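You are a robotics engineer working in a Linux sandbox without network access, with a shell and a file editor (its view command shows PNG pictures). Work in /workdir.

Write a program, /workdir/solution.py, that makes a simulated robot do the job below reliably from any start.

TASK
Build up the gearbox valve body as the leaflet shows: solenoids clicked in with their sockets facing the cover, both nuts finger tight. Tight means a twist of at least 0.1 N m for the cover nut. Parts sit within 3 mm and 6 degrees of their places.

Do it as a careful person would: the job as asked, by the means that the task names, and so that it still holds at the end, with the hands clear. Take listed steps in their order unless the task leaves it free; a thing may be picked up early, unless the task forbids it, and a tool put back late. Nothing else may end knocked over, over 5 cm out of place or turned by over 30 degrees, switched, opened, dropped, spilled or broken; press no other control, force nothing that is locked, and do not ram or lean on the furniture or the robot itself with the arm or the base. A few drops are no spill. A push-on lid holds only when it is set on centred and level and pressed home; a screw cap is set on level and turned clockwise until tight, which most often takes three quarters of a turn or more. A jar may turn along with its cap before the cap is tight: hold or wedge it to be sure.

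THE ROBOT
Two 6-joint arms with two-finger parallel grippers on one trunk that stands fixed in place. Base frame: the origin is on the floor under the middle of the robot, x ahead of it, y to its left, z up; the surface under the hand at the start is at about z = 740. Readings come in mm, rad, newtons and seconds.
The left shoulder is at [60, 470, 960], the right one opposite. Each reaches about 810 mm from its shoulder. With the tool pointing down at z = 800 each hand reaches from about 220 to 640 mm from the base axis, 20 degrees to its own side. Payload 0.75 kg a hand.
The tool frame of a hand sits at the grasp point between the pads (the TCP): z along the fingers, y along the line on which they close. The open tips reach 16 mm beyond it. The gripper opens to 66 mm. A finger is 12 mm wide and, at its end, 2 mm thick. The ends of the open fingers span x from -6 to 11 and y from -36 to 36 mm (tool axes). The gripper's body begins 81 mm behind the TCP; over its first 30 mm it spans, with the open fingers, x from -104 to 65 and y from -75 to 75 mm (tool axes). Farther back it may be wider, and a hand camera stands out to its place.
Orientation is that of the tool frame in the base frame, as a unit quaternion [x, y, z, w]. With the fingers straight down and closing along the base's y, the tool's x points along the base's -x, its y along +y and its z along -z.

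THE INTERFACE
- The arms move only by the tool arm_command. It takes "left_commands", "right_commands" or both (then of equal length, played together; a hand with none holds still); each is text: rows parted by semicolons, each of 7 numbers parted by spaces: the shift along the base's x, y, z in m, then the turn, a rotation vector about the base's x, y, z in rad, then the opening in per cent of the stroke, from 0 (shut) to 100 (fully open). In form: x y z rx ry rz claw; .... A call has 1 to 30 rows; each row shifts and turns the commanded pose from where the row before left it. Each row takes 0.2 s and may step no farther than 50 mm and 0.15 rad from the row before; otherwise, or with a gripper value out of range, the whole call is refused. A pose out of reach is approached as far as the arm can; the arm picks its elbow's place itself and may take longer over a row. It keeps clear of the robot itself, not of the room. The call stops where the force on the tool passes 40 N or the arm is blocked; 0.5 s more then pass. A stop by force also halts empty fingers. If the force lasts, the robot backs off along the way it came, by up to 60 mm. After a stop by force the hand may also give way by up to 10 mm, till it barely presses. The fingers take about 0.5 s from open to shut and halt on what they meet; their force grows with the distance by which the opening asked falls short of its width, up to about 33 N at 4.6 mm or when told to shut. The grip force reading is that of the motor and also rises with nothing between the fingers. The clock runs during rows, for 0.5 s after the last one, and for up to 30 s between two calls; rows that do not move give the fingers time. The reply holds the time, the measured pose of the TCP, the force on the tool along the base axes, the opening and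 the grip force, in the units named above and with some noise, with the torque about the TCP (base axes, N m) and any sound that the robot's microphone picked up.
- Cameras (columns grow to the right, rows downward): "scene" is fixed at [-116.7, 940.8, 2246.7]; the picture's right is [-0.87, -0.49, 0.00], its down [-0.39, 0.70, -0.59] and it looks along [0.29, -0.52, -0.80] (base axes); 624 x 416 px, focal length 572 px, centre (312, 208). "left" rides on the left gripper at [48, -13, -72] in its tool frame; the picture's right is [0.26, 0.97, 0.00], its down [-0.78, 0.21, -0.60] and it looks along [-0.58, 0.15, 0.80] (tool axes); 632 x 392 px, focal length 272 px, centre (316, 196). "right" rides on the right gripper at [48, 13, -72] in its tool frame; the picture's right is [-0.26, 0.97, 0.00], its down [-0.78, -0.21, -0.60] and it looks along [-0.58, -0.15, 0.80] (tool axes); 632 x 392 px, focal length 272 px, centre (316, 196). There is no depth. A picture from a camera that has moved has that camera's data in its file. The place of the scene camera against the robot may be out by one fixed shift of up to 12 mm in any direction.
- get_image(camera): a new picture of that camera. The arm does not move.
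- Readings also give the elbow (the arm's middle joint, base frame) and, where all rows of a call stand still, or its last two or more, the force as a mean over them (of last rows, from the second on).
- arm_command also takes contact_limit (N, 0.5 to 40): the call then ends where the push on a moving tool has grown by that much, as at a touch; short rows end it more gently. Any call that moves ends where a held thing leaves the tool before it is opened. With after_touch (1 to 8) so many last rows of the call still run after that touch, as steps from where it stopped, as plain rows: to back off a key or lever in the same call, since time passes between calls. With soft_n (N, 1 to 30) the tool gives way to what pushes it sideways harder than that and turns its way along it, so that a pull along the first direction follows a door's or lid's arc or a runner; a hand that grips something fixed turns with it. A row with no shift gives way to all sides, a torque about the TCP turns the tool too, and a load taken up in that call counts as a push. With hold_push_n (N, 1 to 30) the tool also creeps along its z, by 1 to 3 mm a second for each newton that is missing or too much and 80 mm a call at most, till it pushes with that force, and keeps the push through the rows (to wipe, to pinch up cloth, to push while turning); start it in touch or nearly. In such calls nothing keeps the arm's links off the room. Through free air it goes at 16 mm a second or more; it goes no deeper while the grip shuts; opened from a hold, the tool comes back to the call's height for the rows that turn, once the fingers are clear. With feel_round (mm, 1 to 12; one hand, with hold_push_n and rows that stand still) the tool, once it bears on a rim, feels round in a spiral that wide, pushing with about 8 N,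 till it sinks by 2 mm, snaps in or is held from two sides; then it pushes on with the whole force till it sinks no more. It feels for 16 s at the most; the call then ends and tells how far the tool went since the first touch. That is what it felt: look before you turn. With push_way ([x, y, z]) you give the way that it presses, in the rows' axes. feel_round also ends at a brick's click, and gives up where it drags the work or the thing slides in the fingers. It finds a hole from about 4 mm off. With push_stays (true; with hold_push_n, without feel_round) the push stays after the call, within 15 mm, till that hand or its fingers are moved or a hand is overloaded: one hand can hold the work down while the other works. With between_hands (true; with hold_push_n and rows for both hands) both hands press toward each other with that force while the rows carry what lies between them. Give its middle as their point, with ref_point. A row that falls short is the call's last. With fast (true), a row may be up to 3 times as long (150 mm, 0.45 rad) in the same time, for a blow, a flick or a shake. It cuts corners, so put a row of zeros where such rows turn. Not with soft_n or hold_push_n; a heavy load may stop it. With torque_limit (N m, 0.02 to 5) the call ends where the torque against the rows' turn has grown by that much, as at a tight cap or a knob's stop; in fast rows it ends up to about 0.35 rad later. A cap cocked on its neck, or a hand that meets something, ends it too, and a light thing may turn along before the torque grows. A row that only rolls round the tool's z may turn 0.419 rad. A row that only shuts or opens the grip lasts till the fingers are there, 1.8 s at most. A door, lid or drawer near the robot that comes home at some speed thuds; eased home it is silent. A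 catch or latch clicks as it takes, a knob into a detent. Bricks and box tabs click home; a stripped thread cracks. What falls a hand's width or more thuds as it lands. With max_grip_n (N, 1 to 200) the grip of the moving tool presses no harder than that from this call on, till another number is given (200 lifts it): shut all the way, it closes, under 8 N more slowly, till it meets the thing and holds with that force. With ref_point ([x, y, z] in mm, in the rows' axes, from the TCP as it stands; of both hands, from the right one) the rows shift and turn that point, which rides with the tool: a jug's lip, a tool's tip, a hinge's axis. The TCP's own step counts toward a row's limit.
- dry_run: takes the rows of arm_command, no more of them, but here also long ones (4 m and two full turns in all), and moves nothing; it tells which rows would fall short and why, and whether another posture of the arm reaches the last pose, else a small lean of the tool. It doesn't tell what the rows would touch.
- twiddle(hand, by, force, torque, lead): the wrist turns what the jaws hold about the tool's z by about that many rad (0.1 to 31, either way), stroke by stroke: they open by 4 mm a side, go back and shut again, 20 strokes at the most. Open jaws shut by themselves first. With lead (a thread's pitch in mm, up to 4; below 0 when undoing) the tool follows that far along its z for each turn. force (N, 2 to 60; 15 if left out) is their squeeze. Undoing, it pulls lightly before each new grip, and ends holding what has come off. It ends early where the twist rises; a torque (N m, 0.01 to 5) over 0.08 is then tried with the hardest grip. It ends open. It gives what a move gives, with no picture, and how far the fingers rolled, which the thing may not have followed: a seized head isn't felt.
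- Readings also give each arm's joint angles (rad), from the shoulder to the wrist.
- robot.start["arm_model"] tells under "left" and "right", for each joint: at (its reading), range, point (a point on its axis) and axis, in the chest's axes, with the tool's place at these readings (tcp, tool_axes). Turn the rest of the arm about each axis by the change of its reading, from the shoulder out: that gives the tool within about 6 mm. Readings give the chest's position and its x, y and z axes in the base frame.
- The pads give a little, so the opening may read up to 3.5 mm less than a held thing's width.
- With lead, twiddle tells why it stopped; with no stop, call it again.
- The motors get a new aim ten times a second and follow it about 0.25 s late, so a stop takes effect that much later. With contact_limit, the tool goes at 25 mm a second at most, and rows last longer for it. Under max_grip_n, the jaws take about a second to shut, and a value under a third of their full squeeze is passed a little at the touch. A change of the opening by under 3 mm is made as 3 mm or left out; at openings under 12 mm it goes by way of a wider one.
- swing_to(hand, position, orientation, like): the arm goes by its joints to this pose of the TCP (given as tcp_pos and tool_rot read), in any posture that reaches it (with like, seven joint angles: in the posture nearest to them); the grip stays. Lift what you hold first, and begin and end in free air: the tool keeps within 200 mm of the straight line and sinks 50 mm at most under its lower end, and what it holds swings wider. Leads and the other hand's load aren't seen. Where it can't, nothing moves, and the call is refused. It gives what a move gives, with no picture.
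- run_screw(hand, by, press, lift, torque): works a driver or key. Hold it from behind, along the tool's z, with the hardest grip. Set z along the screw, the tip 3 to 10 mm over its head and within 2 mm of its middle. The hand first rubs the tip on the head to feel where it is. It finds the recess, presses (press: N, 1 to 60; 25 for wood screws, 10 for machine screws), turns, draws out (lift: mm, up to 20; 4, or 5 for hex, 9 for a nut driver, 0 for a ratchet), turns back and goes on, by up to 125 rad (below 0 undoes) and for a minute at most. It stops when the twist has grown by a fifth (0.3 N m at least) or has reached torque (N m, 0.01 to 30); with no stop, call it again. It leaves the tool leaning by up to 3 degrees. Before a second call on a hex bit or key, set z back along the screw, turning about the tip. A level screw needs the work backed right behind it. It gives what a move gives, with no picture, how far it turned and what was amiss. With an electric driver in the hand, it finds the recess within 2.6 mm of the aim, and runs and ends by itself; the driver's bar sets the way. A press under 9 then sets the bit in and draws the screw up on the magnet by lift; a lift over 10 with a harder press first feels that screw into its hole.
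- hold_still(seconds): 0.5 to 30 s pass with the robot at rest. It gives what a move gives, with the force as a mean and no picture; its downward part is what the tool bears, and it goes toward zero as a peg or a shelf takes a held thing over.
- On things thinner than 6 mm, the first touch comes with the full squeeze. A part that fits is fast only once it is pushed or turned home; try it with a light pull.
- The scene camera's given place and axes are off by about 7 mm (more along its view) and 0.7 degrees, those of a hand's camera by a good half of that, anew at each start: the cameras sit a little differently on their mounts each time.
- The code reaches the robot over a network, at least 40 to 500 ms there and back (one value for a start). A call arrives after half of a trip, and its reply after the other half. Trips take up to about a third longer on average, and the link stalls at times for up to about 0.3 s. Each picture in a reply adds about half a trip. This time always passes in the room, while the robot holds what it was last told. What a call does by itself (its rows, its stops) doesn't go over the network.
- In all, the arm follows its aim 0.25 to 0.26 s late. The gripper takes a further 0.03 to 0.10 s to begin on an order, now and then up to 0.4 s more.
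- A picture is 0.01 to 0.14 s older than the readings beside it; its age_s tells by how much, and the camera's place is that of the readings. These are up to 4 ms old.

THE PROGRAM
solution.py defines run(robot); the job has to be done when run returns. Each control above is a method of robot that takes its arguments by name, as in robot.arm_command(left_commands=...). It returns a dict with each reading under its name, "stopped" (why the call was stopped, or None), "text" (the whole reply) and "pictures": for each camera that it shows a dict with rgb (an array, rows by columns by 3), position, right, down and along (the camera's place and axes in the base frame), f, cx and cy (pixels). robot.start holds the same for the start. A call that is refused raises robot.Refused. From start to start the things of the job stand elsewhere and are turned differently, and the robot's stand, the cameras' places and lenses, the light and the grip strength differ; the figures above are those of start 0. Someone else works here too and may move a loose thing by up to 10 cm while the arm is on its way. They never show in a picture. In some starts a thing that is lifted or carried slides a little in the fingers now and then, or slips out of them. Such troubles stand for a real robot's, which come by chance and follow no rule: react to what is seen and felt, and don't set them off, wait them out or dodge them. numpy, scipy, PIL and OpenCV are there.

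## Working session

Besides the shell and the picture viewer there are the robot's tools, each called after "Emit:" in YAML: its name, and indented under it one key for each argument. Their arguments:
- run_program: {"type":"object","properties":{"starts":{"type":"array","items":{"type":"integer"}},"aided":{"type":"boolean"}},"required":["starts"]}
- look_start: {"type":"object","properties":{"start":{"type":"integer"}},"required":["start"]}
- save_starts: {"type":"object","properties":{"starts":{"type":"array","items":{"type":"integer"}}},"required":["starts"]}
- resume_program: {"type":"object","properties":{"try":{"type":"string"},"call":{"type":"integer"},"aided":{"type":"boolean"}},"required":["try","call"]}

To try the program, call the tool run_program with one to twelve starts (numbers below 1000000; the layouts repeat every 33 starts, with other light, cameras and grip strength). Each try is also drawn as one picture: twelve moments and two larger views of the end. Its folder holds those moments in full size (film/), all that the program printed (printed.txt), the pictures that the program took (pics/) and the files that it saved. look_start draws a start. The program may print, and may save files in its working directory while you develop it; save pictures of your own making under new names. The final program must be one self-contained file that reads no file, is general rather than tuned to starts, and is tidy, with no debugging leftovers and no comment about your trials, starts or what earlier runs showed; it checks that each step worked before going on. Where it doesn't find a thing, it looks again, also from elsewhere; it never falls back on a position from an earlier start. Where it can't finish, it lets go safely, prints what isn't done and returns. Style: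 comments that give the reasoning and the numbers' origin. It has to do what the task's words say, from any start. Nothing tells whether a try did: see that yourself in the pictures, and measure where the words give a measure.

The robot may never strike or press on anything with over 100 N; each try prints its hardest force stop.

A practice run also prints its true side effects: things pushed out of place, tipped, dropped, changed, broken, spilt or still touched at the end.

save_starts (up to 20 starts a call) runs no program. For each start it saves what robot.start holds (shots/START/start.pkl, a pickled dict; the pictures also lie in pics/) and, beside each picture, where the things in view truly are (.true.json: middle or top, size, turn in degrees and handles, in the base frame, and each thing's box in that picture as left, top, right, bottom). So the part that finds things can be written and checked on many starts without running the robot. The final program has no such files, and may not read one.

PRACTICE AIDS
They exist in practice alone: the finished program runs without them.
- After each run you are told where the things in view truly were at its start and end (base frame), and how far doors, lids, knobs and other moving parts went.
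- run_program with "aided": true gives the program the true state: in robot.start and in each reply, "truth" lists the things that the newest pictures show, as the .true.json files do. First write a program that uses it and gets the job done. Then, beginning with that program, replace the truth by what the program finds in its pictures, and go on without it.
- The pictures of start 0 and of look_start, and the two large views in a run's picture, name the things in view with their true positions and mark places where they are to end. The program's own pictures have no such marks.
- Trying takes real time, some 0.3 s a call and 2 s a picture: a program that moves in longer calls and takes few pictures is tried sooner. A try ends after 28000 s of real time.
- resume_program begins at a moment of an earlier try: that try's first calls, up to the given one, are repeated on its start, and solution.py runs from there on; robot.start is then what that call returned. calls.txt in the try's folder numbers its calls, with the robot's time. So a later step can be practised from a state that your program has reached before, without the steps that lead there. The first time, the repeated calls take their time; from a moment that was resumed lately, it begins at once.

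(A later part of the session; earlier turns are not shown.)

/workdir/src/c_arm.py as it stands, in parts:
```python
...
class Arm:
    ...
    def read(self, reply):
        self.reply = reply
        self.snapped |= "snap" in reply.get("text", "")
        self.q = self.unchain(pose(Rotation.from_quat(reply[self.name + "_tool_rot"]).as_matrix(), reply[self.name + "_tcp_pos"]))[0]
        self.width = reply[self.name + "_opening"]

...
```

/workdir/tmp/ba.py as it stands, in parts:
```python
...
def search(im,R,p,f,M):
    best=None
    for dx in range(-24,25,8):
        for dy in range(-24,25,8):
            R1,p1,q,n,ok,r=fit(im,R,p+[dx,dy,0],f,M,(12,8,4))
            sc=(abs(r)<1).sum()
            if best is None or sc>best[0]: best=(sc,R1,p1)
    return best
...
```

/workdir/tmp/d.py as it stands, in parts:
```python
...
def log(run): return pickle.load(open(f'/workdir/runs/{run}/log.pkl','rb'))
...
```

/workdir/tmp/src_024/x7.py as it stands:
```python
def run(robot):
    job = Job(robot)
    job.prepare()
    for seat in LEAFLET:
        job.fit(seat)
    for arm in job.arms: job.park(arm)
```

```bash
cd /workdir; cat src/e_plan.py
```

```text
# ---------------------------------------------------------------- what stands where, and how to reach it

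class Part:
    """A part and where it is; floor is the height of what it stands in or on."""

    def __init__(self, kind, paint, T, floor):
        self.kind, self.paint, self.T, self.floor = kind, paint, T, floor
        self.score, self.stops = 0.0, 0  # how surely it was seen; how often it has been set down on the way


class Seat:
    """A place for a part. Its foot enters there at the height of mouth, and it shows from floor up."""

    def __init__(self, kind, paint, place, top, mouth=0.0, floor=None):
        self.kind, self.paint, self.T, self.mouth = kind, paint, at(*place, top), mouth
        self.floor = mouth if floor is None else floor


# The leaflet's steps in their order, with the colours as it shows them from the robot's left to its right. The
# solenoids go in from the far end, so that a vacant hole is at hand to pass them from one arm to the other.
LEAFLET = ([Seat(SOLENOID, paint, hole, 44) for hole, paint in zip(SOLENOID_HOLES, ("blue", "yellow", "yellow", "green", "blue", "orange"))][::-1]
           + [Seat(SCREEN, "black", hole, 16) for hole in SCREEN_HOLES] + [Seat(PIPE, "brass", np.mean(PIPE_HOLES, 0), 28.6)]
           + [Seat(PISTON, "grey", bore, 8) for bore in BORES]
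           + [Seat(SPRING, paint, bore, 20.5, 8) for bore, paint in zip(BORES, ("red", "white", "purple"))]
           + [Seat(COVER, "grey", BORES[1], 28, STUD_TOP, 0)] + [Seat(NUT, "brass", stud, 41, STUD_TOP, 28) for stud in STUDS])

BODY = [post(2.7, 0, 8, TABLE, 0, (64, 127)), post(2.7, 0, 4, TABLE, -25, (78, 143)), post(2.7, 0, 4, TABLE, -38, (12, 162)),
        *(post(*stud, 4, 0, STUD_TOP) for stud in STUDS)]
STOPOVER_COST = 4.0
CLEAR = 60.0  # a height that is over all things on the bench; the solenoids' tops are at 44


def finger_points(opening):
    z = np.r_[np.arange(16.3, -18, -4.2), -25, -33, -48, -60]
    low, high, thick = finger_section(z)
    return np.vstack([np.c_[low + u * (high - low), side * (opening / 2 + v * thick), z]
                      for u, v in ((0, 0), (1, 0), (0.1, 0.8), (0.5, 1), (0.9, 0.8)) for side in (-1, 1)])


# The fingers' rail, the camera and the housing, as seen from the fingers (tool frame).
HAND_POINTS = np.array([*itertools.product((-24, 0, 24), np.linspace(-76, 76, 9), (-74, -100)), *itertools.product((44, 66), (-24, -8, 8, 24), (-70, -92)),
                        *itertools.product(np.linspace(-106, -40, 4), (-28, 0, 28), [-95])], float)


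class Bench:
    """The things on the bench, as far as they are known."""

    def __init__(self):
        self.loose, self.fitted, self.trays = [], [], []

    def clearance(self, points, skip=None, body=BODY, trays=True):
        """How far the points keep from everything but skip."""
        things = [(part.T, part.kind.solids) for part in self.loose + self.fitted if part is not skip]
        flat = points.reshape(-1, 3)
        gaps = distances(flat, body + self.trays * trays)
        for T, solids in things:
            near = np.flatnonzero((flat[:, 2] < T[2, 3] + 40) & (abs(flat[:, :2] - T[:2, 3]).max(1) < 130))
            gaps[near] = np.minimum(gaps[near], distances(apply(inv(T), flat[near]), solids))
        return gaps.reshape(points.shape[:-1])

    def hides(self, view, places):
        """Which places on the body the fingers or a part hide."""
        rays = places[:, None] + (view.T[:3, 3] - places)[:, None] / view.T[2, 3] * np.arange(2, 48, 4.0)[:, None]
        return behind_fingers(view, places) | (self.clearance(rays, body=BODY[3:]).min(1) < 1.5)

    def strain(self, arm, poses, opening, skip=None):
        """A cost for having the hand at each of the poses: about 1 for each thing that is slightly awkward."""
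        q, reach = (np.array(column) for column in zip(*map(arm.joints, poses)))
        # Towards a straight elbow or wrist the arm follows less and less exactly, and the shoulder needs room to correct.
        cost = (np.maximum(np.c_[(reach - 560) / 15, (0.7 - q[:, 4]) / 0.2, (q[:, 1] - 1.14) / 0.03], 0) ** 2).sum(1) + (q[:, 5] / 2) ** 2
        cost[(reach > LONGEST_REACH - 1) | (q < JOINT_LOW).any(1) | (q > JOINT_HIGH).any(1) | (q[:, 4] + arm.errors[4] < JOINT_LOW[4])] = np.inf
        live = np.flatnonzero(np.isfinite(cost))
        if len(live):
            fingers, hand = (np.array([apply(poses[i], points) for i in live]) for points in (finger_points(opening), HAND_POINTS))
            # The tips have to come close to what the part stands on, so their last 8 mm are not counted.
            fingers[..., 2] = np.maximum(fingers[..., 2], fingers[..., 2].min(1, keepdims=True) + 8)
            fingers = self.clearance(fingers, skip).min(1)
            hand = np.minimum(self.clearance(hand, skip), hand[..., 2] - TABLE).min(1)
            cost[live] += (np.maximum(5 - fingers, 0) / 1.5) ** 2 + (np.maximum(15 - hand, 0) / 4) ** 2
            cost[live[(fingers < -2) | (hand < 2)]] = np.inf
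        return cost

    def grips(self, arm, part, T, room):
        """For each way to grip the part, the least cost of having it at T, and the turn of the part that gives it."""
        kind = part.kind
        hands = [inv(kind.hold(*grip)) for grip in kind.grips]
        poses = [T @ rz(turn) @ hand for hand in hands for turn in kind.turns()]
        if kind is NUT and T[2, 3] > 0:
            poses = [arm.tipped(A, T[:3, 3]) for A in poses]
        cost = self.strain(arm, poses, kind.width + 2 * room, part).reshape(len(hands), -1)
        if kind is NUT and T is part.T:
            cost += np.tile([0, 1.5, np.inf, 1.5], 6)  # pads that meet two corners do not turn it
        return cost.min(1), kind.turns()[cost.argmin(1)]


class Carry:
    """The best way for one arm to take a part to a seat in one grip, given the costs of the grips at both ends."""

    def __init__(self, arm, part, start, seat, taking, leaving):
        kind = part.kind
        azimuth, tilt, lean, shift = kind.grips.T
        cost = taking[0] + leaving[0] + (tilt / (20 * DEG)) ** 2 + (lean / (13 * DEG)) ** 4 + (shift / (50 if kind is COVER else kind.size / 3)) ** 2
        self.dragged = kind is COVER and seat.mouth == TABLE
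        if kind is SOLENOID:
            cost += (azimuth / (18 * DEG)) ** 4
        if kind is COVER and not self.dragged:
            # It weighs about 5 N, which is all that the shoulder can raise at 600 mm, and hangs level only in a square grip.
            cost += (max(0, np.linalg.norm(start[:2, 3] - apply(arm.base(), arm.shoulder)[:2]) - 570) / 8) ** 2
            cost[(lean != 0) | (shift != 0)] = np.inf
        if seat.mouth > TABLE:
            cost[(shift != 0) | (tilt > 0) & (kind is NUT)] = np.inf
        best = cost.argmin()
        self.arm, self.part, self.seat, self.cost, self.grip = arm, part, seat, cost[best], kind.grips[best]
        self.hold, self.first = kind.hold(*self.grip), rz(taking[1][best])
        self.last = self.first if self.dragged else rz(leaving[1][best])


def stopovers(bench, arms, part):
    """Free places where a part can be stood to change arms or grip.

    These are vacant holes for a solenoid, places that the cover can be dragged to, and else a row in front of the body.
    """
    kind = part.kind
    if kind is SOLENOID:
        seats = [Seat(kind, part.paint, seat.T[:2, 3], 44) for seat in LEAFLET if seat.kind is kind and seat.paint != part.paint]
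        return [seat for seat in seats if bench.clearance(apply(seat.T, [(0, 0, -5)]), part)[0] > 20]
    foot = np.vstack([circle(x, y + side * half, 3 - kind.height, across + radius, 12)[:, :3]
                      for x, y, across, half, radius, _, _ in kind.solids for side in np.linspace(-0.8, 0.8, 7)])
    if kind is not COVER:
        seats = [Seat(kind, part.paint, (-165, y), TABLE + kind.height, TABLE) for y in range(-120, 121, 40)]
        return [seat for seat in seats if bench.clearance(apply(seat.T, foot), part).min() > 20]
    seats = []
    for azimuth in arms[0].outward(part.T[:3, 3]) + np.arange(-50, 31, 20) * DEG:
        for way in range(25, 201, 25):
            seat = Seat(kind, part.paint, part.T[:2, 3] - way * rz(azimuth)[:2, 0], TABLE + kind.height, TABLE)
            seat.T = seat.T @ rz(heading(part.T))
            if bench.clearance(apply(seat.T, foot), part).min() < 10:
                break
            seats.append(seat)
    return seats


def plan(bench, arms, parts, seat):
    """The next carry of one of the parts: straight to the seat, or to a stopover where that is much easier."""
    @functools.lru_cache(None)
    def grips(arm, part, place):
        return bench.grips(arm, part, place.T, part.kind.room if place is part or part.kind is COVER else 3)

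    def best(part, start, goal):
        return min((Carry(arm, part, start.T, goal, grips(arm, part, start), grips(arm, part, goal)) for arm in arms), key=lambda carry: carry.cost)

    direct = min((best(part, part, seat) for part in parts), key=lambda carry: carry.cost)
    options = [(direct.cost, direct)]
    if direct.cost > STOPOVER_COST:
        part = min(parts, key=lambda part: min(grips(arm, part, part)[0].min() for arm in arms))
        for stop in stopovers(bench, arms, part):
            first = best(part, part, stop)
            way = np.linalg.norm(gap(part.T, stop.T)[:2]) * first.dragged
            options.append((first.cost + best(part, stop, seat).cost + way / 50 + STOPOVER_COST * 4 ** part.stops, first))
    cost, carry = min(options, key=lambda option: option[0])
    if cost > 80:
        raise Trouble("no grip reaches both the part and its place")
    return carry
```

```bash
cd /workdir; cat src/f_job.py
```

```text
# ---------------------------------------------------------------- the job

class Astray(Trouble):
    """A part is not where it was thought to be, so the bench has to be searched again."""


def slack(T, hand, point, shift, turn):
    """The covariance of a part at T that may shift and turn by so much along the hand's axes, about a point."""
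    A = np.kron(np.eye(2), hand[:3, :3])
    A[:3, 3:] = np.cross(hand[:3, :3].T, T[:3, 3] - apply(hand, point)).T
    return A @ spread(*shift, *turn) @ A.T


class Job:
    def __init__(self, robot):
        self.robot, self.bench = robot, Bench()
        self.arms = [Arm(robot, "left"), Arm(robot, "right")]
        self.arms[0].partner, self.arms[1].partner = self.arms[::-1]

    # -- getting about

    def park(self, arm):
        if not arm.parked:
            self.travel(arm, arm.rest)
            arm.parked = True

    def travel(self, arm, T):
        """Straight up until the hand and its load are over everything, across, and straight down to T."""
        if not arm.partner.parked and T is not arm.rest:
            self.park(arm.partner)
        arm.parked, arm.trim = False, np.clip(arm.trim, -0.005, 0.005)
        points = np.vstack([HAND_POINTS, finger_points(arm.width)])
        if arm.part:
            corners = [(x, y * (half + radius), bottom) for x in (-15, 15) for y in (-1, 1) for _, _, _, half, radius, bottom, _ in arm.part.kind.solids]
            points = np.vstack([points, apply(arm.hold, corners)])

        def lacking(A):
            return max(0.0, CLEAR - apply(A, points)[:, 2].min())

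        for pace in (10 if arm.part and arm.part.kind is COVER else 22, 5):
            arm.sync()
            start = arm.tool()
            ends = [at(z=lacking(A)) @ A for A in (start, T)]
            sag = at(z=max(lacking(arm.tool(q)) for q in arm.arc(*ends, 30)))
            up, over = (sag @ A for A in ends)
            went = arm.follow(arm.line(start, up, pace) + arm.arc(up, over, pace + 10) + arm.line(over, T, 18))
            if "blocked" not in (arm.reply["stopped"] or ""):  # a loaded shoulder that falls behind counts as blocked
                break
        self.guard(arm, went)

    def guard(self, arm, went):
        """Checks a move that should have met nothing."""
        if arm.part and arm.width < arm.part.kind.width / 2:
            self.lose(arm)
        if not went:
            arm.swing(at(z=30) @ arm.tool())
            if arm.part and arm.width < arm.part.kind.width / 2:
                self.lose(arm)
            raise Trouble("the hand was stopped on its way")

    def lose(self, arm):
        part, arm.part = arm.part, None
        self.bench.loose.remove(part)
        arm.opening = STROKE
        arm.swing(at(z=20) @ arm.tool())
        raise Astray(f"the {part.kind.name} slipped out of the fingers")

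    # -- looking round

    def calibrate(self, arm):
        """Looks at the body with each wrist joint at several angles, which tells how far the readings are off."""
        s = -arm.side
        arm.swing(arm.facing((0, 30 * s, 0), pointing(arm.outward((0, 0))), 300, 130))
        arm.parked, views = False, []
        for y, roll, tilt, lean, distance in ((30, 0, 0, 0, 300), (40, 60, 0, 0, 210), (50, 0, 0, 22, 200), (60, 0, -20, 0, 220),
                                              (40, -60, 0, 0, 210), (50, 0, 0, -22, 200), (0, 0, 25, 0, 190), (70, 20, 0, 0, 160)):
            if views:
                azimuth = arm.outward((0, y * s))
                attitude = pointing(azimuth, tilt * DEG, lean * DEG) @ rz(roll * DEG * s)
                poses = [arm.facing((-back * np.cos(azimuth), y * s - back * np.sin(azimuth), 0), attitude, distance) for back in range(0, 200, 20)]
                arm.follow(arm.arc(arm.tool(), next(filter(arm.reaches, poses), poses[-1]), 40))
            views.append(arm.look())
            fit = fit_body(views[-1], np.eye(4), spread(20, 20, 20, 0.1, 0.1, 0.1), (16, 12, 8, 5, 3, 2))
            if fit.share < 0.6 or not arm.sights:
                fit = search_body(views[-1])
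            if fit.hits > 100:
                arm.learn(views[-1], fit)
            if len(views) == 5 and arm.sights:
                arm.learn_fingers(views)
        note(arm.name, len(arm.sights), arm.errors * ([1e3] * 6 + [1] * 3 + [1e3] * 3 + [1] * 3 + [1e3]))
        if len(arm.sights) < 4:
            raise Trouble("the valve body was not seen")
        arm.learn_tint(views)

    def view(self, arm, point, tilt, distance):
        """A picture with the point in the part of it that the open fingers leave free, or None if out of reach."""
        arm.opening = STROKE
        for more in range(0, 41, 5):
            T = arm.facing(point, pointing(0, tilt + more * DEG) @ rz(-15 * DEG * arm.side), distance, 75)
            if arm.reaches(T):
                self.travel(arm, T)
                return arm.look()
        return None

    def survey(self, arm):
        """Finds the loose parts on one arm's side of the body, row by row until all are there."""
        bench = self.bench
        bench.loose = [part for part in bench.loose if part.kind.side != arm.name or part.stops]
        stock = collections.Counter((seat.kind, seat.paint) for seat in LEAFLET if seat.kind.side == arm.name)
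        stock -= collections.Counter((part.kind, part.paint) for part in bench.loose + bench.fitted)
        known, seen = list(bench.loose), []
        middle = 300 if arm.name == "left" else -235
        for y, tilt in ((middle, 18), (middle + 110, 10), (middle - 110, 10), (middle, 30), (middle + 220, 18), (middle - 220, 18)):
            for x in range(285, 740, 90):
                view = self.view(arm, apply(arm.base(), (x, y, 755)), tilt * DEG, 290)
                for kind, paint in stock if view else ():
                    for fit in kind.find(view, paint, kind.stored, kind.floor, view.T[:2, 3] + [130, 0], 300):
                        self.record(seen, kind, paint, fit, view)
            bench.loose, missing = list(known), stock.copy()
            for part in sorted(seen, key=lambda part: -part.score):
                key = part.kind, part.paint
                if part.score > 0.3 and missing[key] and bench.clearance(apply(part.T, [(0, 0, -10)]), trays=False)[0] > 3:
                    missing[key] -= 1
                    bench.loose.append(part)
            note('survey', arm.name, y, [(p.kind.name[:3], p.paint[:3], round(float(p.score), 2), p in bench.loose) for p in seen if p.score > .2], dict(+missing))
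            if not +missing:
                break
        bench.trays += [post(*part.T[:2, 3], 34, TABLE, part.floor) for part in bench.loose if part not in known and part.floor > TABLE]

    @staticmethod
    def record(seen, kind, paint, fit, view):
        """Adds a sighting. Lookalikes, as on the leaflet, are at another height and so shift from view to view."""
        if fit.quality < 0.42:
            return
        part = next((part for part in seen if (part.kind, part.paint) == (kind, paint) and np.linalg.norm(gap(part.T, fit.T)[:2]) < 9), None)
        if part is None:
            part = Part(kind, paint, fit.T, kind.floor)
            part.best, part.view = 0, None
            seen.append(part)
        if part.view is not view:
            part.score += fit.quality - 0.3
        merit = fit.quality ** 3 / np.linalg.norm(view.T[:3, 3] - fit.T[:3, 3])
        if merit > part.best:
            part.best, part.T = merit, fit.T
        part.view = view

    def check_body(self, arm, view):
        """Refines the calibration for the arm's present posture, if enough of the body shows."""
        fit = fit_body(view, np.eye(4), spread(1.5, 1.5, 1.5, 0.006, 0.006, 0.006), (5, 3, 2), lambda places: self.bench.hides(view, places))
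        note('    body', fit.hits, fit.share, gap(np.eye(4), fit.T) * [1, 1, 1, 57, 57, 57])
        if fit.hits > 50 and fit.share > 0.6:
            arm.learn(view, fit)

    # -- handling

    def pick(self, carry):
        arm, part, kind = carry.arm, carry.part, carry.part.kind
        hand = carry.first @ inv(carry.hold)
        arm.opening = kind.width + 2 * kind.room
        self.travel(arm, at(z=kind.depth + 22) @ part.T @ hand)
        view = arm.look()
        for doubt in (3, 6, 10):
            fit = kind.track(view, part.T, spread(doubt, doubt, 1.5, 0.004, 0.004, 0.2 if kind is NUT else 0.05), part.floor)
            sure = kind.sureness(view, part.paint, fit) * (fit.hits >= 20)
            note('  pick', view.id, fit.hits, fit.share, sure, gap(part.T, fit.T) * [1, 1, 1, 57, 57, 57])
            if sure > 0.5:
                break
        else:
            self.bench.loose.remove(part)
            raise Astray(f"the {kind.name} is no longer where it was")
        part.T = at(*fit.T[:3, 3]) @ rz(heading(fit.T if kind.period else part.T))
        T, tips = part.T @ hand, (kind.pad, 0, 12)
        self.guard(arm, arm.move(at(z=kind.depth + 4) @ T, 10))
        arm.settle(at(z=kind.depth + 4) @ T, tips, 1.5, 3.0)
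        self.guard(arm, arm.move(T, 6))
        for _ in range(3):
            arm.settle(T, tips, 1.0, 1.0)
            note('    at', gap(T, arm.tool()) * [1, 1, 1, 57, 57, 57])
            width = arm.grip(0, 15 if carry.dragged else 200)  # a hard grip would tip the cover to the leaning pads
            note('    width', width, gap(T, arm.tool()) * [1, 1, 1, 57, 57, 57])
            # The pads give by up to 3.5 mm; a leaning grip is wider. The hand may creep up as they close.
            if 0.95 * kind.width - 4 < width < kind.width * 1.12 and gap(T, arm.tool())[2] < 2:
                break
            arm.grip(kind.width + 2 * kind.room)
        else:
            arm.move(at(z=40) @ arm.tool(), 10)
            self.bench.loose.remove(part)
            raise Astray(f"the fingers closed at {width:.0f} mm on the {kind.name}")
        # The pads centre the part and square it up, except for a solenoid's turn about its own axis.
        off, axis = gap(carry.hold, inv(arm.tool()) @ part.T @ carry.first), carry.hold[:3, 2]
        turn = [0, off[4], 0] + axis * (axis @ off[3:]) * (kind is SOLENOID)
        arm.part, arm.hold = part, nudge(carry.hold, np.r_[off[0], 0, off[2], turn])
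        if carry.dragged:
            return
        lift = part.floor + kind.height - part.T[2, 3] + 5
        if part.floor > TABLE and not arm.slide(arm.tool(), 0, lift, part.T[:3, 3], 20):
            self.guard(arm, True)
            self.let_go(arm, part.T, part.floor)
            raise Astray(f"the {kind.name} sticks")
        self.guard(arm, arm.move(at(z=10) @ arm.tool(), 6))

    def check_hold(self, arm, view):
        """Looks whether the part has slid in the fingers."""
        kind, T, pads = arm.part.kind, view.tool @ arm.hold, (arm.part.kind.pad, 0, 11)
        rolls = 0.03 * (kind is PIPE)  # its bar can roll between the pads
        still = kind.track(view, T, slack(T, view.tool, pads, (0.6, 0.4, 0.6), (0.004 + rolls / 2, 0.012, 0.015)))
        slid = kind.track(view, T, slack(T, view.tool, pads, (3, 0.4, 4), (0.004 + 3 * rolls, 0.08, 0.03)))
        note('    hold', view.id, still.hits, still.share, gap(arm.hold, inv(view.tool) @ still.T) * [1, 1, 1, 57, 57, 57], slid.hits, slid.share, gap(arm.hold, inv(view.tool) @ slid.T) * [1, 1, 1, 57, 57, 57])
        LOG.append(('hold', view.id, kind.name, T, still.T, slid.T))
        if slid.share > max(0.6, still.share + 0.12):
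            arm.hold = inv(view.tool) @ slid.T
        elif still.share > 0.55:
            arm.hold = inv(view.tool) @ still.T

    def let_go(self, arm, T, floor):
        part, arm.part = arm.part, None
        part.T, part.floor = T, floor
        arm.relax()
        arm.grip(min(STROKE, arm.width + 8))
        self.guard(arm, arm.move(at(z=part.kind.depth + 20) @ arm.tool(), 8))

    def set_down(self, carry):
        """Stands the part on the bench."""
        arm, seat = carry.arm, carry.seat
        self.travel(arm, at(z=10) @ seat.T @ carry.last @ inv(arm.hold))
        self.check_hold(arm, arm.look())
        T = seat.T @ carry.last @ inv(arm.hold)
        arm.settle(at(z=8) @ T, tolerance=2.0, height=3.0)
        arm.follow(arm.line(at(z=8) @ T, at(z=-3) @ T, 3))
        note('    set down', gap(T, arm.tool()) * [1, 1, 1, 57, 57, 57])
        self.let_go(arm, seat.T @ carry.last, seat.floor)

    def drag(self, carry):
        arm, end = carry.arm, carry.seat.T @ carry.last @ inv(carry.arm.hold)
        went = arm.follow(arm.line(arm.tool(), end, 8))
        note('    dragged', gap(end, arm.tool()) * [1, 1, 1, 57, 57, 57], arm.width, force(arm))
        self.guard(arm, went)
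        T = arm.tool() @ arm.hold @ inv(carry.last)
        arm.part, carry.part.T = None, at(*T[:2, 3], carry.seat.T[2, 3]) @ rz(heading(T))
        arm.grip(COVER.width + 2 * COVER.room)
        self.guard(arm, arm.move(at(z=45) @ arm.tool(), 8))

    def tries(self, carry):
        """Holds the part's foot over the mouth of its seat, again and again, and yields the hand's pose for touching it.

        If the foot does not go in where it is seen to belong, it is tried on rings round that place.
        """
        arm, seat, kind = carry.arm, carry.seat, carry.part.kind
        mouth = np.r_[seat.T[:2, 3], seat.mouth]

        def touching(radius=0.0, angle=0.0):
            T = at(*mouth) @ at(radius * np.cos(angle), radius * np.sin(angle), kind.height) @ carry.last @ inv(arm.hold)
            return arm.tipped(T, mouth) if kind is NUT else T

        self.travel(arm, at(z=7) @ touching())
        for radius, count in ((0, 2), (1.2, 3), (0, 1), (2.2, 6), (3.5, 6)):
            for angle in np.arange(count) * 2 * np.pi / count + radius:
                view = arm.look()
                self.check_body(arm, view)
                self.check_hold(arm, view)
                over, foot = at(z=4) @ touching(radius, angle), apply(arm.hold, (0, 0, -kind.height))
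                self.guard(arm, arm.move(over, 6))
                arm.settle(over, foot, 0.7, 2.0)
                note('    over', radius, np.r_[apply(arm.tool(), foot) - apply(over, foot), 57 * gap(over, arm.tool())[3:]], arm.joints(over)[1])
                yield at(z=-4) @ over
                self.guard(arm, arm.move(at(z=7) @ touching(), 5))
        raise Trouble(f"the {kind.name} does not go in")

    def insert(self, carry, home):
        """Slides the part in and, if it is to stay, pushes it home."""
        arm, seat, kind = carry.arm, carry.seat, carry.part.kind
        for touch in self.tries(carry):
            arm.follow(arm.line(at(z=4) @ touch, at(z=-8) @ touch, 4))
            note('    inside', gap(touch, arm.tool()) * [1, 1, 1, 57, 57, 57], force(arm))
            if -5 < gap(touch, arm.tool())[2] < -1.5:  # the arm may just be lagging
                arm.press(at(z=-7) @ touch, seat.T[:3, 3], 5)
            # A part that stands on the rim may also have given way in the fingers.
            self.check_hold(arm, arm.look())
            foot = apply(arm.tool() @ arm.hold, (0, 0, -kind.height))
            note('    foot', foot - np.r_[seat.T[:2, 3], seat.mouth], gap(touch, arm.tool())[2])
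            if foot[2] < seat.mouth - 4:
                break
        T = seat.T @ carry.last @ inv(arm.hold)
        T = at(z=max(0, 1 - apply(T, finger_points(arm.width))[:, 2].min())) @ T  # the fingertips stay off the body
        arm.slide(T, gap(T, arm.tool())[2], 0, seat.T[:3, 3], min(15, kind.push))
        note('    down', gap(T, arm.tool()) * [1, 1, 1, 57, 57, 57], force(arm))
        self.push(arm, T, seat, kind.push if home else 4)
        self.let_go(arm, seat.T, seat.floor)

    @staticmethod
    def push(arm, T, seat, most):
        """Presses down in steps of about 6 N, up to most or until the part snaps in."""
        arm.way = np.sign(arm.joints(at(z=-10) @ T)[0] - arm.joints(T)[0] + 1e-4 * arm.way)
        for step in np.linspace(0, most, int(most / 7) + 2)[1:]:
            if arm.snapped or not arm.press(T, seat.T[:3, 3], step):
                break
            note('    press', step, gap(T, arm.tool()) * [1, 1, 1, 57, 57, 57], force(arm), arm.width)

    def misfit(self, arm, part, seat):
        """How the part is off its seat (as for nudge), or None where it is not seen there."""
        view = arm.look()
        self.check_body(arm, view)
        fit = part.kind.track(view, seat.T, spread(0.6, 0.6, 4, 0.02, 0.02, 0.06 if part.kind is not NUT else 0.3), seat.floor)
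        sure = part.kind.sureness(view, part.paint, fit)
        note('    misfit', view.id, fit.hits, fit.share, sure, gap(seat.T, fit.T) * [1, 1, 1, 57, 57, 57], np.sqrt(fit.cov[2, 2]))
        return gap(seat.T, fit.T) if sure > 0.45 else None

    def tamp(self, arm, part, seat, high, push):
        """Pushes the part down with the fingertips."""
        kind, options = part.kind, []
        for tilt in TILTS:
            tips = (4.5 + min(4.9, tilt / DEG), 0, 16.3)
            options += [(tilt, seat.T @ pointing(azimuth, tilt) @ inv(at(*tips)))
                        for azimuth in (np.arange(-30, 31, 10) * DEG if kind is PIPE else np.arange(-90, 91, 15) * DEG)]
        cost = self.bench.strain(arm, [T for _, T in options], kind.span, part) + [(tilt / (20 * DEG)) ** 2 for tilt, _ in options]
        T = options[cost.argmin()][1]
        note('  tamp', high, push, cost.min(), options[cost.argmin()][0] / DEG)
        arm.opening = kind.span
        self.travel(arm, at(z=high + 6) @ T)
        arm.settle(at(z=high + 5) @ T, (4.5, 0, 16), 1.0, 2.5)
        arm.follow(arm.line(at(z=high + 5) @ T, T, 3))
        self.push(arm, T, seat, push)
        arm.relax()
        self.guard(arm, arm.move(at(z=15) @ arm.tool(), 8))
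        arm.opening = kind.width + 2 * kind.room
        self.guard(arm, arm.move(at(z=15) @ arm.tool(), 8))

    def screw(self, carry):
        """Starts the nut on its stud and runs it down, five flats at a stroke."""
        arm, seat = carry.arm, carry.seat
        first, last = -150 * DEG * arm.side, 150 * DEG * arm.side  # readings of the last joint; clockwise from above
        say = lambda t, T: note('    ' + t, gap(T, arm.tool())[:3], arm.q[5], force(arm), arm.reply[arm.name + '_moment'], arm.width)
        for touch in self.tries(carry):
            middle = arm.q[5]
            arm.follow(arm.line(at(z=4) @ touch, at(z=-4) @ touch, 4))
            say('on', touch)
            arm.roll(last, 0.3)
            say('forth', touch)
            touch = touch @ rz((last - arm.joints(touch)[0][5]) * arm.side)
            arm.follow(arm.line(touch, at(z=12) @ touch, 4))
            say('pull', touch)
            self.guard(arm, True)
            if gap(touch, arm.tool())[2] < 9 and arm.reply[arm.name + '_wrist_force'][2] < -8:
                break
            arm.roll(middle)
        arm.relax()
        arm.part, carry.part.T = None, seat.T
        for stroke in range(14):
            T = at(z=max(-0.5 - 1.04 * stroke, -8)) @ touch
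            arm.grip(28)
            arm.follow(arm.line(T, at(z=7) @ T, 7))
            arm.roll(first)
            T = T @ rz((first - last) * arm.side)
            arm.follow(arm.line(at(z=7) @ T, T, 4))
            say('open', T)
            arm.settle(T, (0, 0, 11), 1.0, 1.5)
            arm.grip(0)
            say('shut', T)
            if self.twist(arm, last):
                break
        arm.grip(28)
        arm.swing(at(z=35) @ arm.tool())
        arm.roll(0.0)

    @staticmethod
    def twist(arm, last):
        """Turns the nut until the wrist reads last. Returns whether it has come tight on the way."""
        free, way = arm.width, arm.side
        while way * (last - arm.q[5]) > 0.1:
            if arm.roll(last, 0.18, torque_limit=0.15) or "torque" not in (arm.reply["stopped"] or ""):
                break
            # A stop takes the twist off again, so it is put back and measured. From about 0.25 N m on, the nut's
            # corners prise the pads apart instead.
            arm.roll(arm.q[5] + 0.22 * way, 0.06)
            note('    tight?', arm.q[5], arm.reply[arm.name + '_moment'], arm.width, free)
            if arm.reply[arm.name + "_moment"][2] > 0.17 or arm.width > free + 0.9:
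                return True
        return False

    def fit(self, seat):
        """Takes a part of the right sort to the seat, by way of stopovers where needed."""
        bench = self.bench
        for _ in range(8):
            parts = [part for part in bench.loose if (part.kind, part.paint) == (seat.kind, seat.paint)]
            try:
                if not parts:
                    raise Astray(f"no {seat.paint} {seat.kind.name} was found")
                carry = plan(bench, self.arms, [part for part in parts if part.stops] or parts, seat)
                arm, part = carry.arm, carry.part
                note(seat.kind.name, seat.paint, arm.name, 'stop' if carry.seat is not seat else '', carry.seat.T[:2, 3], carry.grip / [DEG, DEG, DEG, 1], carry.cost, heading(carry.first) / DEG, heading(carry.last) / DEG, 'call', self.robot.n)
                self.pick(carry)
                arm.snapped = False
                if carry.seat is not seat:
                    part.stops += 1
                    self.drag(carry) if carry.dragged else self.set_down(carry) if carry.seat.mouth == TABLE else self.insert(carry, False)
                    continue
                self.screw(carry) if seat.kind is NUT else self.insert(carry, True)
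                bench.loose.remove(part)
                bench.fitted.append(part)
                off = self.misfit(arm, part, seat)
                if seat.kind is SOLENOID and not arm.snapped or seat.kind not in (SOLENOID, NUT) and off is not None and off[2] > 1.2:
                    self.tamp(arm, part, seat, max(off[2], 0) if off is not None else 8, 33 if seat.kind is SOLENOID else 25 if seat.kind is not SPRING else 4)
                    self.misfit(arm, part, seat)
                return
            except Astray as trouble:
                note('ASTRAY', trouble)
                self.survey(next(arm for arm in self.arms if arm.name == seat.kind.side))
        raise Trouble(f"the {seat.paint} {seat.kind.name} could not be brought to its place")

    def prepare(self):
        for arm in self.arms[::-1]:
            arm.swing(arm.rest)
            arm.parked = True
        for arm in self.arms:
            arm.errors[12:] = self.arms[0].errors[12:]
            self.calibrate(arm)
            self.survey(arm)
            self.park(arm)
```

```bash
cd /workdir; cat src/x7.py src/x9.py src/z_dev.py; cat tmp/build.sh tmp/n.sh tmp/d.py; ls; ls tries | tail -30; df -h /workdir | tail -1
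```

```text
def run(robot):
    job = Job(robot)
    job.prepare()
    LOG.append(('bench', [(p.kind.name, p.paint, p.T, p.floor) for p in job.bench.loose], job.bench.trays, [a.errors.copy() for a in job.arms]))
    for seat in LEAFLET:
        job.fit(seat)
    for arm in job.arms: job.park(arm)
def run(robot):
    job = Job(robot)
    job.prepare()
    for seat in LEAFLET[-3:]:
        job.fit(seat)
    for arm in job.arms: job.park(arm)


# ---- development harness
import pickle as _pickle, traceback as _tb, time as _time
np.set_printoptions(suppress=True, linewidth=220, precision=2)
LOG = []
_TXT = []
def note(*a):
    _TXT.append(' '.join(str(np.round(x, 2)) if isinstance(x, (float, np.ndarray, np.floating)) else str(x) for x in a))
def force(a): return np.array(a.reply[a.name + '_wrist_force'])
class _Rec:
    def __init__(s, robot): s._r = robot; s.start = robot.start; s.Refused = robot.Refused; s.n = 0; s.t = 0
    def __getattr__(s, k):
        f = getattr(s._r, k)
        def call(**kw):
            r = f(**kw); s.n += 1; s.t = r.get('t', s.t)
            x = [l for l in r['text'].split('\n') if not l.startswith(('t:', 'left_', 'right_', 'chest', 'left joints', 'right joints', 'taken', 'stops so far', 'truth'))]
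            if x or r.get('stopped'): note('  #%d t=%.1f' % (s.n, s.t), k, r.get('stopped'), x)
            LOG.append(('call', s.n, k, kw, {a: b for a, b in r.items() if a not in ('pictures',)}))
            return r
        return call
_look = Arm.look
def _look2(self):
    v = _look(self); v.id = self.robot.n
    LOG.append(('view', v.id, self.name, cv2.imencode('.png', np.clip(v.rgb + .5, 0, 255).astype(np.uint8))[1], v.T.copy(), v.f, self.tool(), self.width, self.q.copy(), self.errors.copy()))
    return v
Arm.look = _look2
_run = run
def run(robot):
    t0 = _time.process_time()
    try: _run(_Rec(robot))
    except BaseException: note(_tb.format_exc()); print(_tb.format_exc()[-90:])
    finally:
        note('cpu', _time.process_time() - t0)
        _pickle.dump(LOG, open('log.pkl', 'wb')); open('notes.txt', 'w').write('\n'.join(_TXT) + '\n')
#!/bin/bash
cd /workdir/src; cat [a-h]_*.py $1 z_dev.py > ../solution.py; python3 -m py_compile ../solution.py; rm -rf ../__pycache__
#!/bin/bash
sed 's/  */ /g; s/\[ /[/g; s/ \]/]/g' /workdir/runs/$1/notes.txt | cut -c1-${2:-230}
import sys,pickle,time,glob
for _f in sorted(glob.glob('/workdir/src/[a-h]_*.py')): exec(compile(open(_f).read(),_f,'exec'))
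np.set_printoptions(suppress=True,linewidth=200,precision=2)
from v import grid,plot
def log(run): return pickle.load(open(f'/workdir/runs/{run}/log.pkl','rb'))
def views(run,L=None):
    out=[]
    for e in (L or log(run)):
        if e[0]=='view':
            v=View(cv2.imdecode(e[3],1),e[5],(316,196),e[4],e[6],e[7]); v.id,v.name,v.tool,v.width,v.q,v.errors=e[1],e[2],*e[6:10]; out.append(v)
    return out
def u8(v,gam=1): return (255*(np.clip(v.rgb,0,255)/255)**gam).astype(np.uint8)
def lab(im,t): im=np.ascontiguousarray(im); cv2.putText(im,str(t),(4,im.shape[0]-6),0,.6,(0,255,0),2); return im
def dots(im,uv,s=1,c=(0,255,0)):
    for p in uv:
        if np.isfinite(p).all() and abs(p).max()<5000: cv2.circle(im,tuple(np.round(((p+.5)*s-.5)*8).astype(int)),6,c,-1,cv2.LINE_AA,3)
def balance(V):
    for name in ('left','right'):
        g=np.stack(np.meshgrid(np.arange(-15,35,5.),np.arange(-60,120,5.)),-1).reshape(-1,2); P=np.c_[g,0*g[:,0]]
        c=np.vstack([sample(v.rgb,v.project(P)[None])[0] for v in V[:16] if v.name==name]); c=c[np.isfinite(c[:,0])]; c=c[c.sum(1)>np.percentile(c.sum(1),50)]
        w=np.median(c/c.mean(1,keepdims=True),0).astype(np.float32)
        for v in V:
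            if v.name==name: v.rgb=v.rgb/w
    return V
def crop(v,K,T,floor=-1e9,txt='',z=4,h=150,gam=.8):
    c=v.project(apply(T,(0,0,-K.height/3))); M=np.array([[z,0,h-z*c[0]],[0,z,h-z*c[1]]]); im=cv2.warpAffine(u8(v,gam),M,(2*h,2*h),flags=cv2.INTER_CUBIC)
    e=K.edges(v,T,floor)
    if len(e): dots(im,(v.project(apply(T,e[:,:3]))-c)*z+h)
    cv2.putText(im,txt,(2,12),0,.45,(255,255,255),1); return im
pics
runs
shots
solution.py
src
start0
tmp
/dev/vda        252G  5.5G   76G   7% /ls: cannot access 'tries': No such file or directory
```

```bash
cd /workdir/tmp; cat s9.py; cat s2.py; python3 - <<'E'
from d import *
L=log('025_start4')
c=[e for e in L if e[0]=='call' and e[4].get('truth')]
for e in c:
    if e[1] in (393,405):
        for t in e[4]['truth']: print(e[1],t)
        break
E
./n.sh 025_start4 200 | grep -n -A14 "^piston" | head -60
```

```text
from d import *
ims=[]
for run,by,a,b in (('025_start4',80,386,440),('024_start21',80,446,500),('024_start7',-20,456,470)):
    L=log(run); V={v.id:v for v in views(run,L)}; n=0
    for e in L:
        if e[0]=='call' and a<=e[1]<=b and e[1] in V:
            for t in e[4].get('truth',[]):
                if t['tilt']>60 and n<5:
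                    v=V[e[1]]; c=v.project(np.array(t['centre'])-[492.5,by,792]); z=4;h=125
                    if not v.shows(c) or c[1]>260: continue
                    n+=1; ims.append(lab(cv2.warpAffine(u8(v,.8),np.array([[z,0,h-z*c[0]],[0,z,h-z*c[1]]]),(2*h,2*h),flags=cv2.INTER_CUBIC),e[1]))
grid(ims,5,'o.png')
from d import *
run,name,a,b=sys.argv[1],sys.argv[2],int(sys.argv[3]),int(sys.argv[4])
for e in log(run):
    if e[0]=='call' and a<=e[1]<=b and e[2]=='get_image':
        for t in e[4].get('truth',[]):
            if name in t['name']: print(e[1],{k:v for k,v in t.items() if k not in('box','name','size','handles')})
393 {'name': 'accumulator piston', 'centre': [568.0, -94.0, 752.0], 'size': [30.0, 30.0, 24.0], 'yaw': -61.0, 'tilt': 0, 'foot_top_z': [740.0, 764.0]}
393 {'name': 'coil spring', 'centre': [405.0, -158.0, 762.0], 'size': [18.0, 18.0, 32.0], 'yaw': -113.0, 'tilt': 0, 'foot_top_z': [746.0, 778.0]}
393 {'name': 'accumulator piston', 'centre': [511.0, -208.0, 752.0], 'size': [30.0, 30.0, 24.0], 'yaw': -98.0, 'tilt': 0, 'foot_top_z': [740.0, 764.0]}
393 {'name': 'coil spring', 'centre': [385.0, -204.0, 762.0], 'size': [18.0, 18.0, 32.0], 'yaw': -113.0, 'tilt': 0, 'foot_top_z': [746.0, 778.0]}
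393 {'name': 'accumulator piston', 'centre': [384.0, 51.0, 755.0], 'size': [30.0, 30.0, 24.0], 'yaw': -49.0, 'tilt': 90, 'foot_top_z': [734.0, 776.0]}
393 {'name': 'coil spring', 'centre': [424.0, -112.0, 762.0], 'size': [18.0, 18.0, 32.0], 'yaw': -113.0, 'tilt': 0, 'foot_top_z': [746.0, 778.0]}
393 {'name': 'oil screen', 'centre': [493.0, 0.0, 788.0], 'size': [14.0, 14.0, 40.0], 'yaw': -98.0, 'tilt': 0, 'foot_top_z': [768.0, 808.0]}
393 {'name': 'oil screen', 'centre': [493.0, -35.0, 788.0], 'size': [14.0, 14.0, 40.0], 'yaw': -87.0, 'tilt': 0, 'foot_top_z': [768.0, 808.0]}
393 {'name': 'feed pipe', 'centre': [443.0, -18.0, 794.0], 'size': [54.0, 10.0, 53.0], 'yaw': -90.0, 'tilt': 0, 'foot_top_z': [768.0, 821.0]}
393 {'name': 'accumulator cover', 'centre': [647.0, 368.0, 755.0], 'size': [180.0, 44.0, 30.0], 'yaw': -69.0, 'tilt': 0, 'foot_top_z': [740.0, 770.0]}
393 {'name': 'shift solenoid', 'centre': [537.0, 17.0, 803.0], 'size': [28.0, 37.0, 66.0], 'yaw': -90.0, 'tilt': 0, 'foot_top_z': [770.0, 836.0]}
393 {'name': 'shift solenoid', 'centre': [537.0, 185.0, 803.0], 'size': [28.0, 37.0, 66.0], 'yaw': -90.0, 'tilt': 0, 'foot_top_z': [770.0, 836.0]}
393 {'name': 'shift solenoid', 'centre': [537.0, 59.0, 803.0], 'size': [28.0, 37.0, 66.0], 'yaw': -90.0, 'tilt': 0, 'foot_top_z': [770.0, 836.0]}
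393 {'name': 'shift solenoid', 'centre': [537.0, -25.0, 803.0], 'size': [28.0, 37.0, 66.0], 'yaw': -90.0, 'tilt': 0, 'foot_top_z': [770.0, 836.0]}
393 {'name': 'shift solenoid', 'centre': [537.0, 143.0, 803.0], 'size': [28.0, 37.0, 66.0], 'yaw': -90.0, 'tilt': 0, 'foot_top_z': [770.0, 836.0]}
393 {'name': 'shift solenoid', 'centre': [537.0, 101.0, 803.0], 'size': [28.0, 37.0, 66.0], 'yaw': -90.0, 'tilt': 0, 'foot_top_z': [770.0, 836.0]}
238:piston grey right stop [-165. -80.] [0. 10. 0. 0.] 0.45 15.0 60.0 call 364
239- pick 366 97 0.98 0.98 [-0.5 0.13 1.07 -0.01 -0.06 -0.63]
240- at [0.12 0.46 0.78 -0.07 0.03 0.1]
241- width 28.8 [0.12 0.86 0.88 0.07 -0.06 -0.]
242- hold 373 89 0.93 [0.06 -0.04 0.2 -0.01 -0.18 0.14] 87 0.91 [0.05 -0.05 0.25 -0.01 -0.25 0.48]
243- set down [-0.27 2.23 0.46 0.3 -0.01 0.17]
244:piston grey left [-34.2 75.1] [0. 0. 0. 0.] 1.78 -120.0 -45.0 call 377
245- pick 380 83 0.89 0.89 [0.26 3.71 0.16 0.03 0.03 -0.03]
246- at [0.55 0.16 0.48 -0.29 -0.36 -0.01]
247- width 28.8 [0.97 -0.82 0.31 -0.44 -0.41 0.08]
248- #386 t=563.6 arm_command stopped in row 8 (left hand): the held thing left the tool; the commanded pose is now the measured one ['stopped in row 8 (left hand): the held thing left the tool; the comma
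249-ASTRAY the piston slipped out of the fingers
250-survey right -235 [('spr', 'red', 1.41, True), ('spr', 'whi', 0.6, True), ('spr', 'pur', 0.8, True), ('pis', 'gre', 1.84, True), ('nut', 'bra', 1.7, True), ('nut', 'bra', 1.19, True), ('pis', 'gre', 0
251-survey right -125 [('spr', 'red', 2.79, True), ('spr', 'whi', 1.42, True), ('spr', 'pur', 2.18, True), ('pis', 'gre', 3.7, True), ('nut', 'bra', 3.54, True), ('nut', 'bra', 2.34, True), ('pis', 'gre',
252-survey right -345 [('spr', 'red', 3.76, True), ('spr', 'whi', 1.83, True), ('spr', 'pur', 3.05, True), ('pis', 'gre', 4.76, True), ('nut', 'bra', 4.8, True), ('nut', 'bra', 3.52, True), ('pis', 'gre',
253-survey right -235 [('spr', 'red', 5.05, True), ('spr', 'whi', 2.59, True), ('spr', 'pur', 4.19, True), ('pis', 'gre', 6.52, True), ('nut', 'bra', 6.56, True), ('nut', 'bra', 4.67, True), ('pis', 'gre'
254-survey right -15 [('spr', 'red', 6.5, True), ('spr', 'whi', 3.59, True), ('spr', 'pur', 5.05, True), ('pis', 'gre', 7.64, True), ('nut', 'bra', 8.31, True), ('nut', 'bra', 5.28, True), ('pis', 'gre', 
255-survey right -455 [('spr', 'red', 7.04, True), ('spr', 'whi', 4.02, True), ('spr', 'pur', 5.05, True), ('pis', 'gre', 8.71, True), ('nut', 'bra', 8.31, True), ('nut', 'bra', 5.86, True), ('pis', 'gre'
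256:piston grey right stop [-165. -80.] [0. 0. 0. 0.] 0.0 30.0 60.0 call 461
257- pick 463 87 0.94 0.94 [0.15 -0.36 0.64 -0.01 0.01 -0.06]
258- at [-0.58 0.49 0.27 0.15 -0.24 -0.16]
259- width 28.5 [-0.88 0.6 -0.43 0.16 -0.24 -0.16]
260- hold 469 85 0.91 [-0.14 0. -0.11 0.02 -0.2 0.03] 85 0.91 [-0.13 0. -0.12 0.02 -0.3 0.13]
261- set down [0.3 2.2 0.6 0.52 -0.25 -0.02]
262:piston grey left [-34.2 75.1] [0. 0. 0. 0.] 1.78 -120.0 -45.0 call 473
263- pick 476 81 0.89 0.89 [0.83 3.37 -0. 0.03 0.03 -0.04]
264- at [0.3 -0.7 0.37 -0.39 -0.31 0.08]
265- width 28.5 [1.4 -2.37 0.18 -0.44 -0.39 0.48]
266- body 98 0.78 [0.13 0.6 0.08 0.04 0.04 -0.02]
267- hold 485 82 0.86 [-0.98 0.07 0.07 -0.03 0.11 0.04] 81 0.85 [-1.03 0.09 0.17 -0.03 0.13 0.11]
268- over 0 [0.25 -0.58 0.84 -0.17 -0.03 0.33] 522.29
269- inside [1.28 -0.54 -1.28 -0.03 -0.33 0.26] [-4.2 4.1 10.3]
270- hold 491 76 0.8 [0.17 0.06 -0.08 0.01 0.09 -0.05] 76 0.8 [0.18 0.06 -0.1 0. 0.14 -0.23]
271- foot [1.31 -0.38 -1.23] -1.28
272- body 99 0.79 [0.24 0.12 -0.13 -0.05 0.05 0.08]
273- hold 493 82 0.86 [0.03 -0.01 -0.02 0.02 -0.03 -0.06] 83 0.87 [0.01 -0.01 -0.02 0.02 0.05 -0.13]
274- over 0 [0.24 -0.17 0.12 0.06 -0.06 0.08] 522.28
275- inside [0.6 0.05 -1.63 -0.21 -0.22 -0.14] [-4.2 4.5 13.]
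276- hold 502 65 0.7 [0.56 0.09 -0.42 -0.03 -0.83 0.04] 76 0.82 [0.85 0.03 -0.48 0.01 -2.76 -0.16]
--
327:piston grey right stop [-165. 0.] [0. 20. 0. 0.] 1.24 45.0 60.0 call 568
328- pick 571 98 0.97 0.97 [0.18 -0.46 -0.07 0.05 -0.05 -0.04]
329- at [0.92 0.12 0.33 0.11 -0.15 0.14]
330- width 28.3 [1.72 0.8 0.44 0.52 -0.22 0.07]
331- hold 577 95 0.96 [-0.97 -0.02 0.07 0.02 -0.38 0.01] 95 0.97 [-1.03 -0.03 0.19 0.01 -0.52 0.08]
332- set down [2.33 1.45 0.22 0.69 -0.43 -0.09]
333:piston grey left [-34.2 35.1] [0. 0. 0. 0.] 1.78 -120.0 -45.0 call 582
334- pick 585 84 0.92 0.92 [2.76 2.63 0.27 0.02 0.02 0.02]
335- at [0.37 -0.38 0.47 -0.19 -0.34 -0.05]
336- width 28.1 [0.37 -0.48 0.17 -0.19 -0.34 -0.05]
337- body 102 0.74 [0.29 0.38 0.1 0.07 0.02 0.01]
338- hold 591 80 0.85 [-0.28 0.06 0.15 -0. -0.14 0.] 80 0.84 [-0.29 0.07 0.19 0.01 -0.23 0.14]
339- over 0 [-0.42 0.03 0.78 -0.05 0.11 -0.1] 547.87
340- inside [-0.02 0.48 -7.37 0.1 -0.18 0.32] [1. -0.7 3.9]
341- hold 598 78 0.83 [-0.13 0.02 0.1 -0.01 0.28 -0.1] 78 0.83 [-0.16 0.03 0.11 -0.01 0.46 -0.39]
342- foot [0.07 0.51 -7.47] -7.37
343- slide 2.86 0.0 0.0 [0.13 0.5 1.19] [0.7 -1. 4.1]
344- down [0.13 0.5 1.19 0.16 -0.07 0.43] [0.7 -1. 4.1]
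345- press 5.0 [0.21 0.72 -0.85 -0.2 -0.07 0.35] [1.1 -1.6 11.4] 28.1
346- press 10.0 [0.29 0.72 -0.86 -0.13 -0.21 0.35] [0.2 0.6 16.2] 28.1
```

```bash
cd /workdir/tmp; grep -l "held thing left" ../runs/*/notes.txt | tr '\n' ' '; python3 - <<'E'
from d import *
import re,glob
for f in sorted(glob.glob('/workdir/runs/*/notes.txt')):
    txt=open(f).read().split('\n'); run=f.split('/')[-2]
    hits=[i for i,l in enumerate(txt) if 'held thing left' in l]
    if not hits: continue
    L=log(run); C={e[1]:e for e in L if e[0]=='call'}
    for i in hits:
        n=int(re.search(r'#(\d+)',txt[i]).group(1))
        k=i
        while k>0 and txt[k].startswith(' '): k-=1
        e=C[n]; hand='left' if '(left' in txt[i] else 'right'
        p=C[n-1][4]
        print(run,n,txt[k][:28],'|',re.search(r'row \d+',txt[i]).group(0),'of',len(e[3].get(hand+'_commands','').split(';')),np.array(p[hand+'_tcp_pos']),'->',np.array(e[4][hand+'_tcp_pos']),p[hand+'_opening'],e[4][hand+'_opening'], 'thud' in e[4]['text'])
E
```

```text
../runs/019_start0/notes.txt ../runs/019_start20/notes.txt ../runs/019_start7/notes.txt ../runs/022_start20/notes.txt ../runs/024_start0/notes.txt ../runs/024_start21/notes.txt ../runs/024_start5/notes.txt ../runs/024_start9/notes.txt ../runs/025_start10/notes.txt ../runs/025_start25/notes.txt ../runs/025_start27/notes.txt ../runs/025_start4/notes.txt 019_start0 157 nut brass left  [-34.2 113.1 | row 8 of 8 [457.1 197.3 845.1] -> [448.9 181.8 841.5] 14.6 0.0 False
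019_start0 414 nut brass left  [-34.2 113.1 | row 16 of 18 [458.1 195.2 839.2] -> [466.4 204.7 839.9] 11.9 0.0 FalseTraceback (most recent call last):
  File "<stdin>", line 14, in <module>
AttributeError: 'NoneType' object has no attribute 'group'
```

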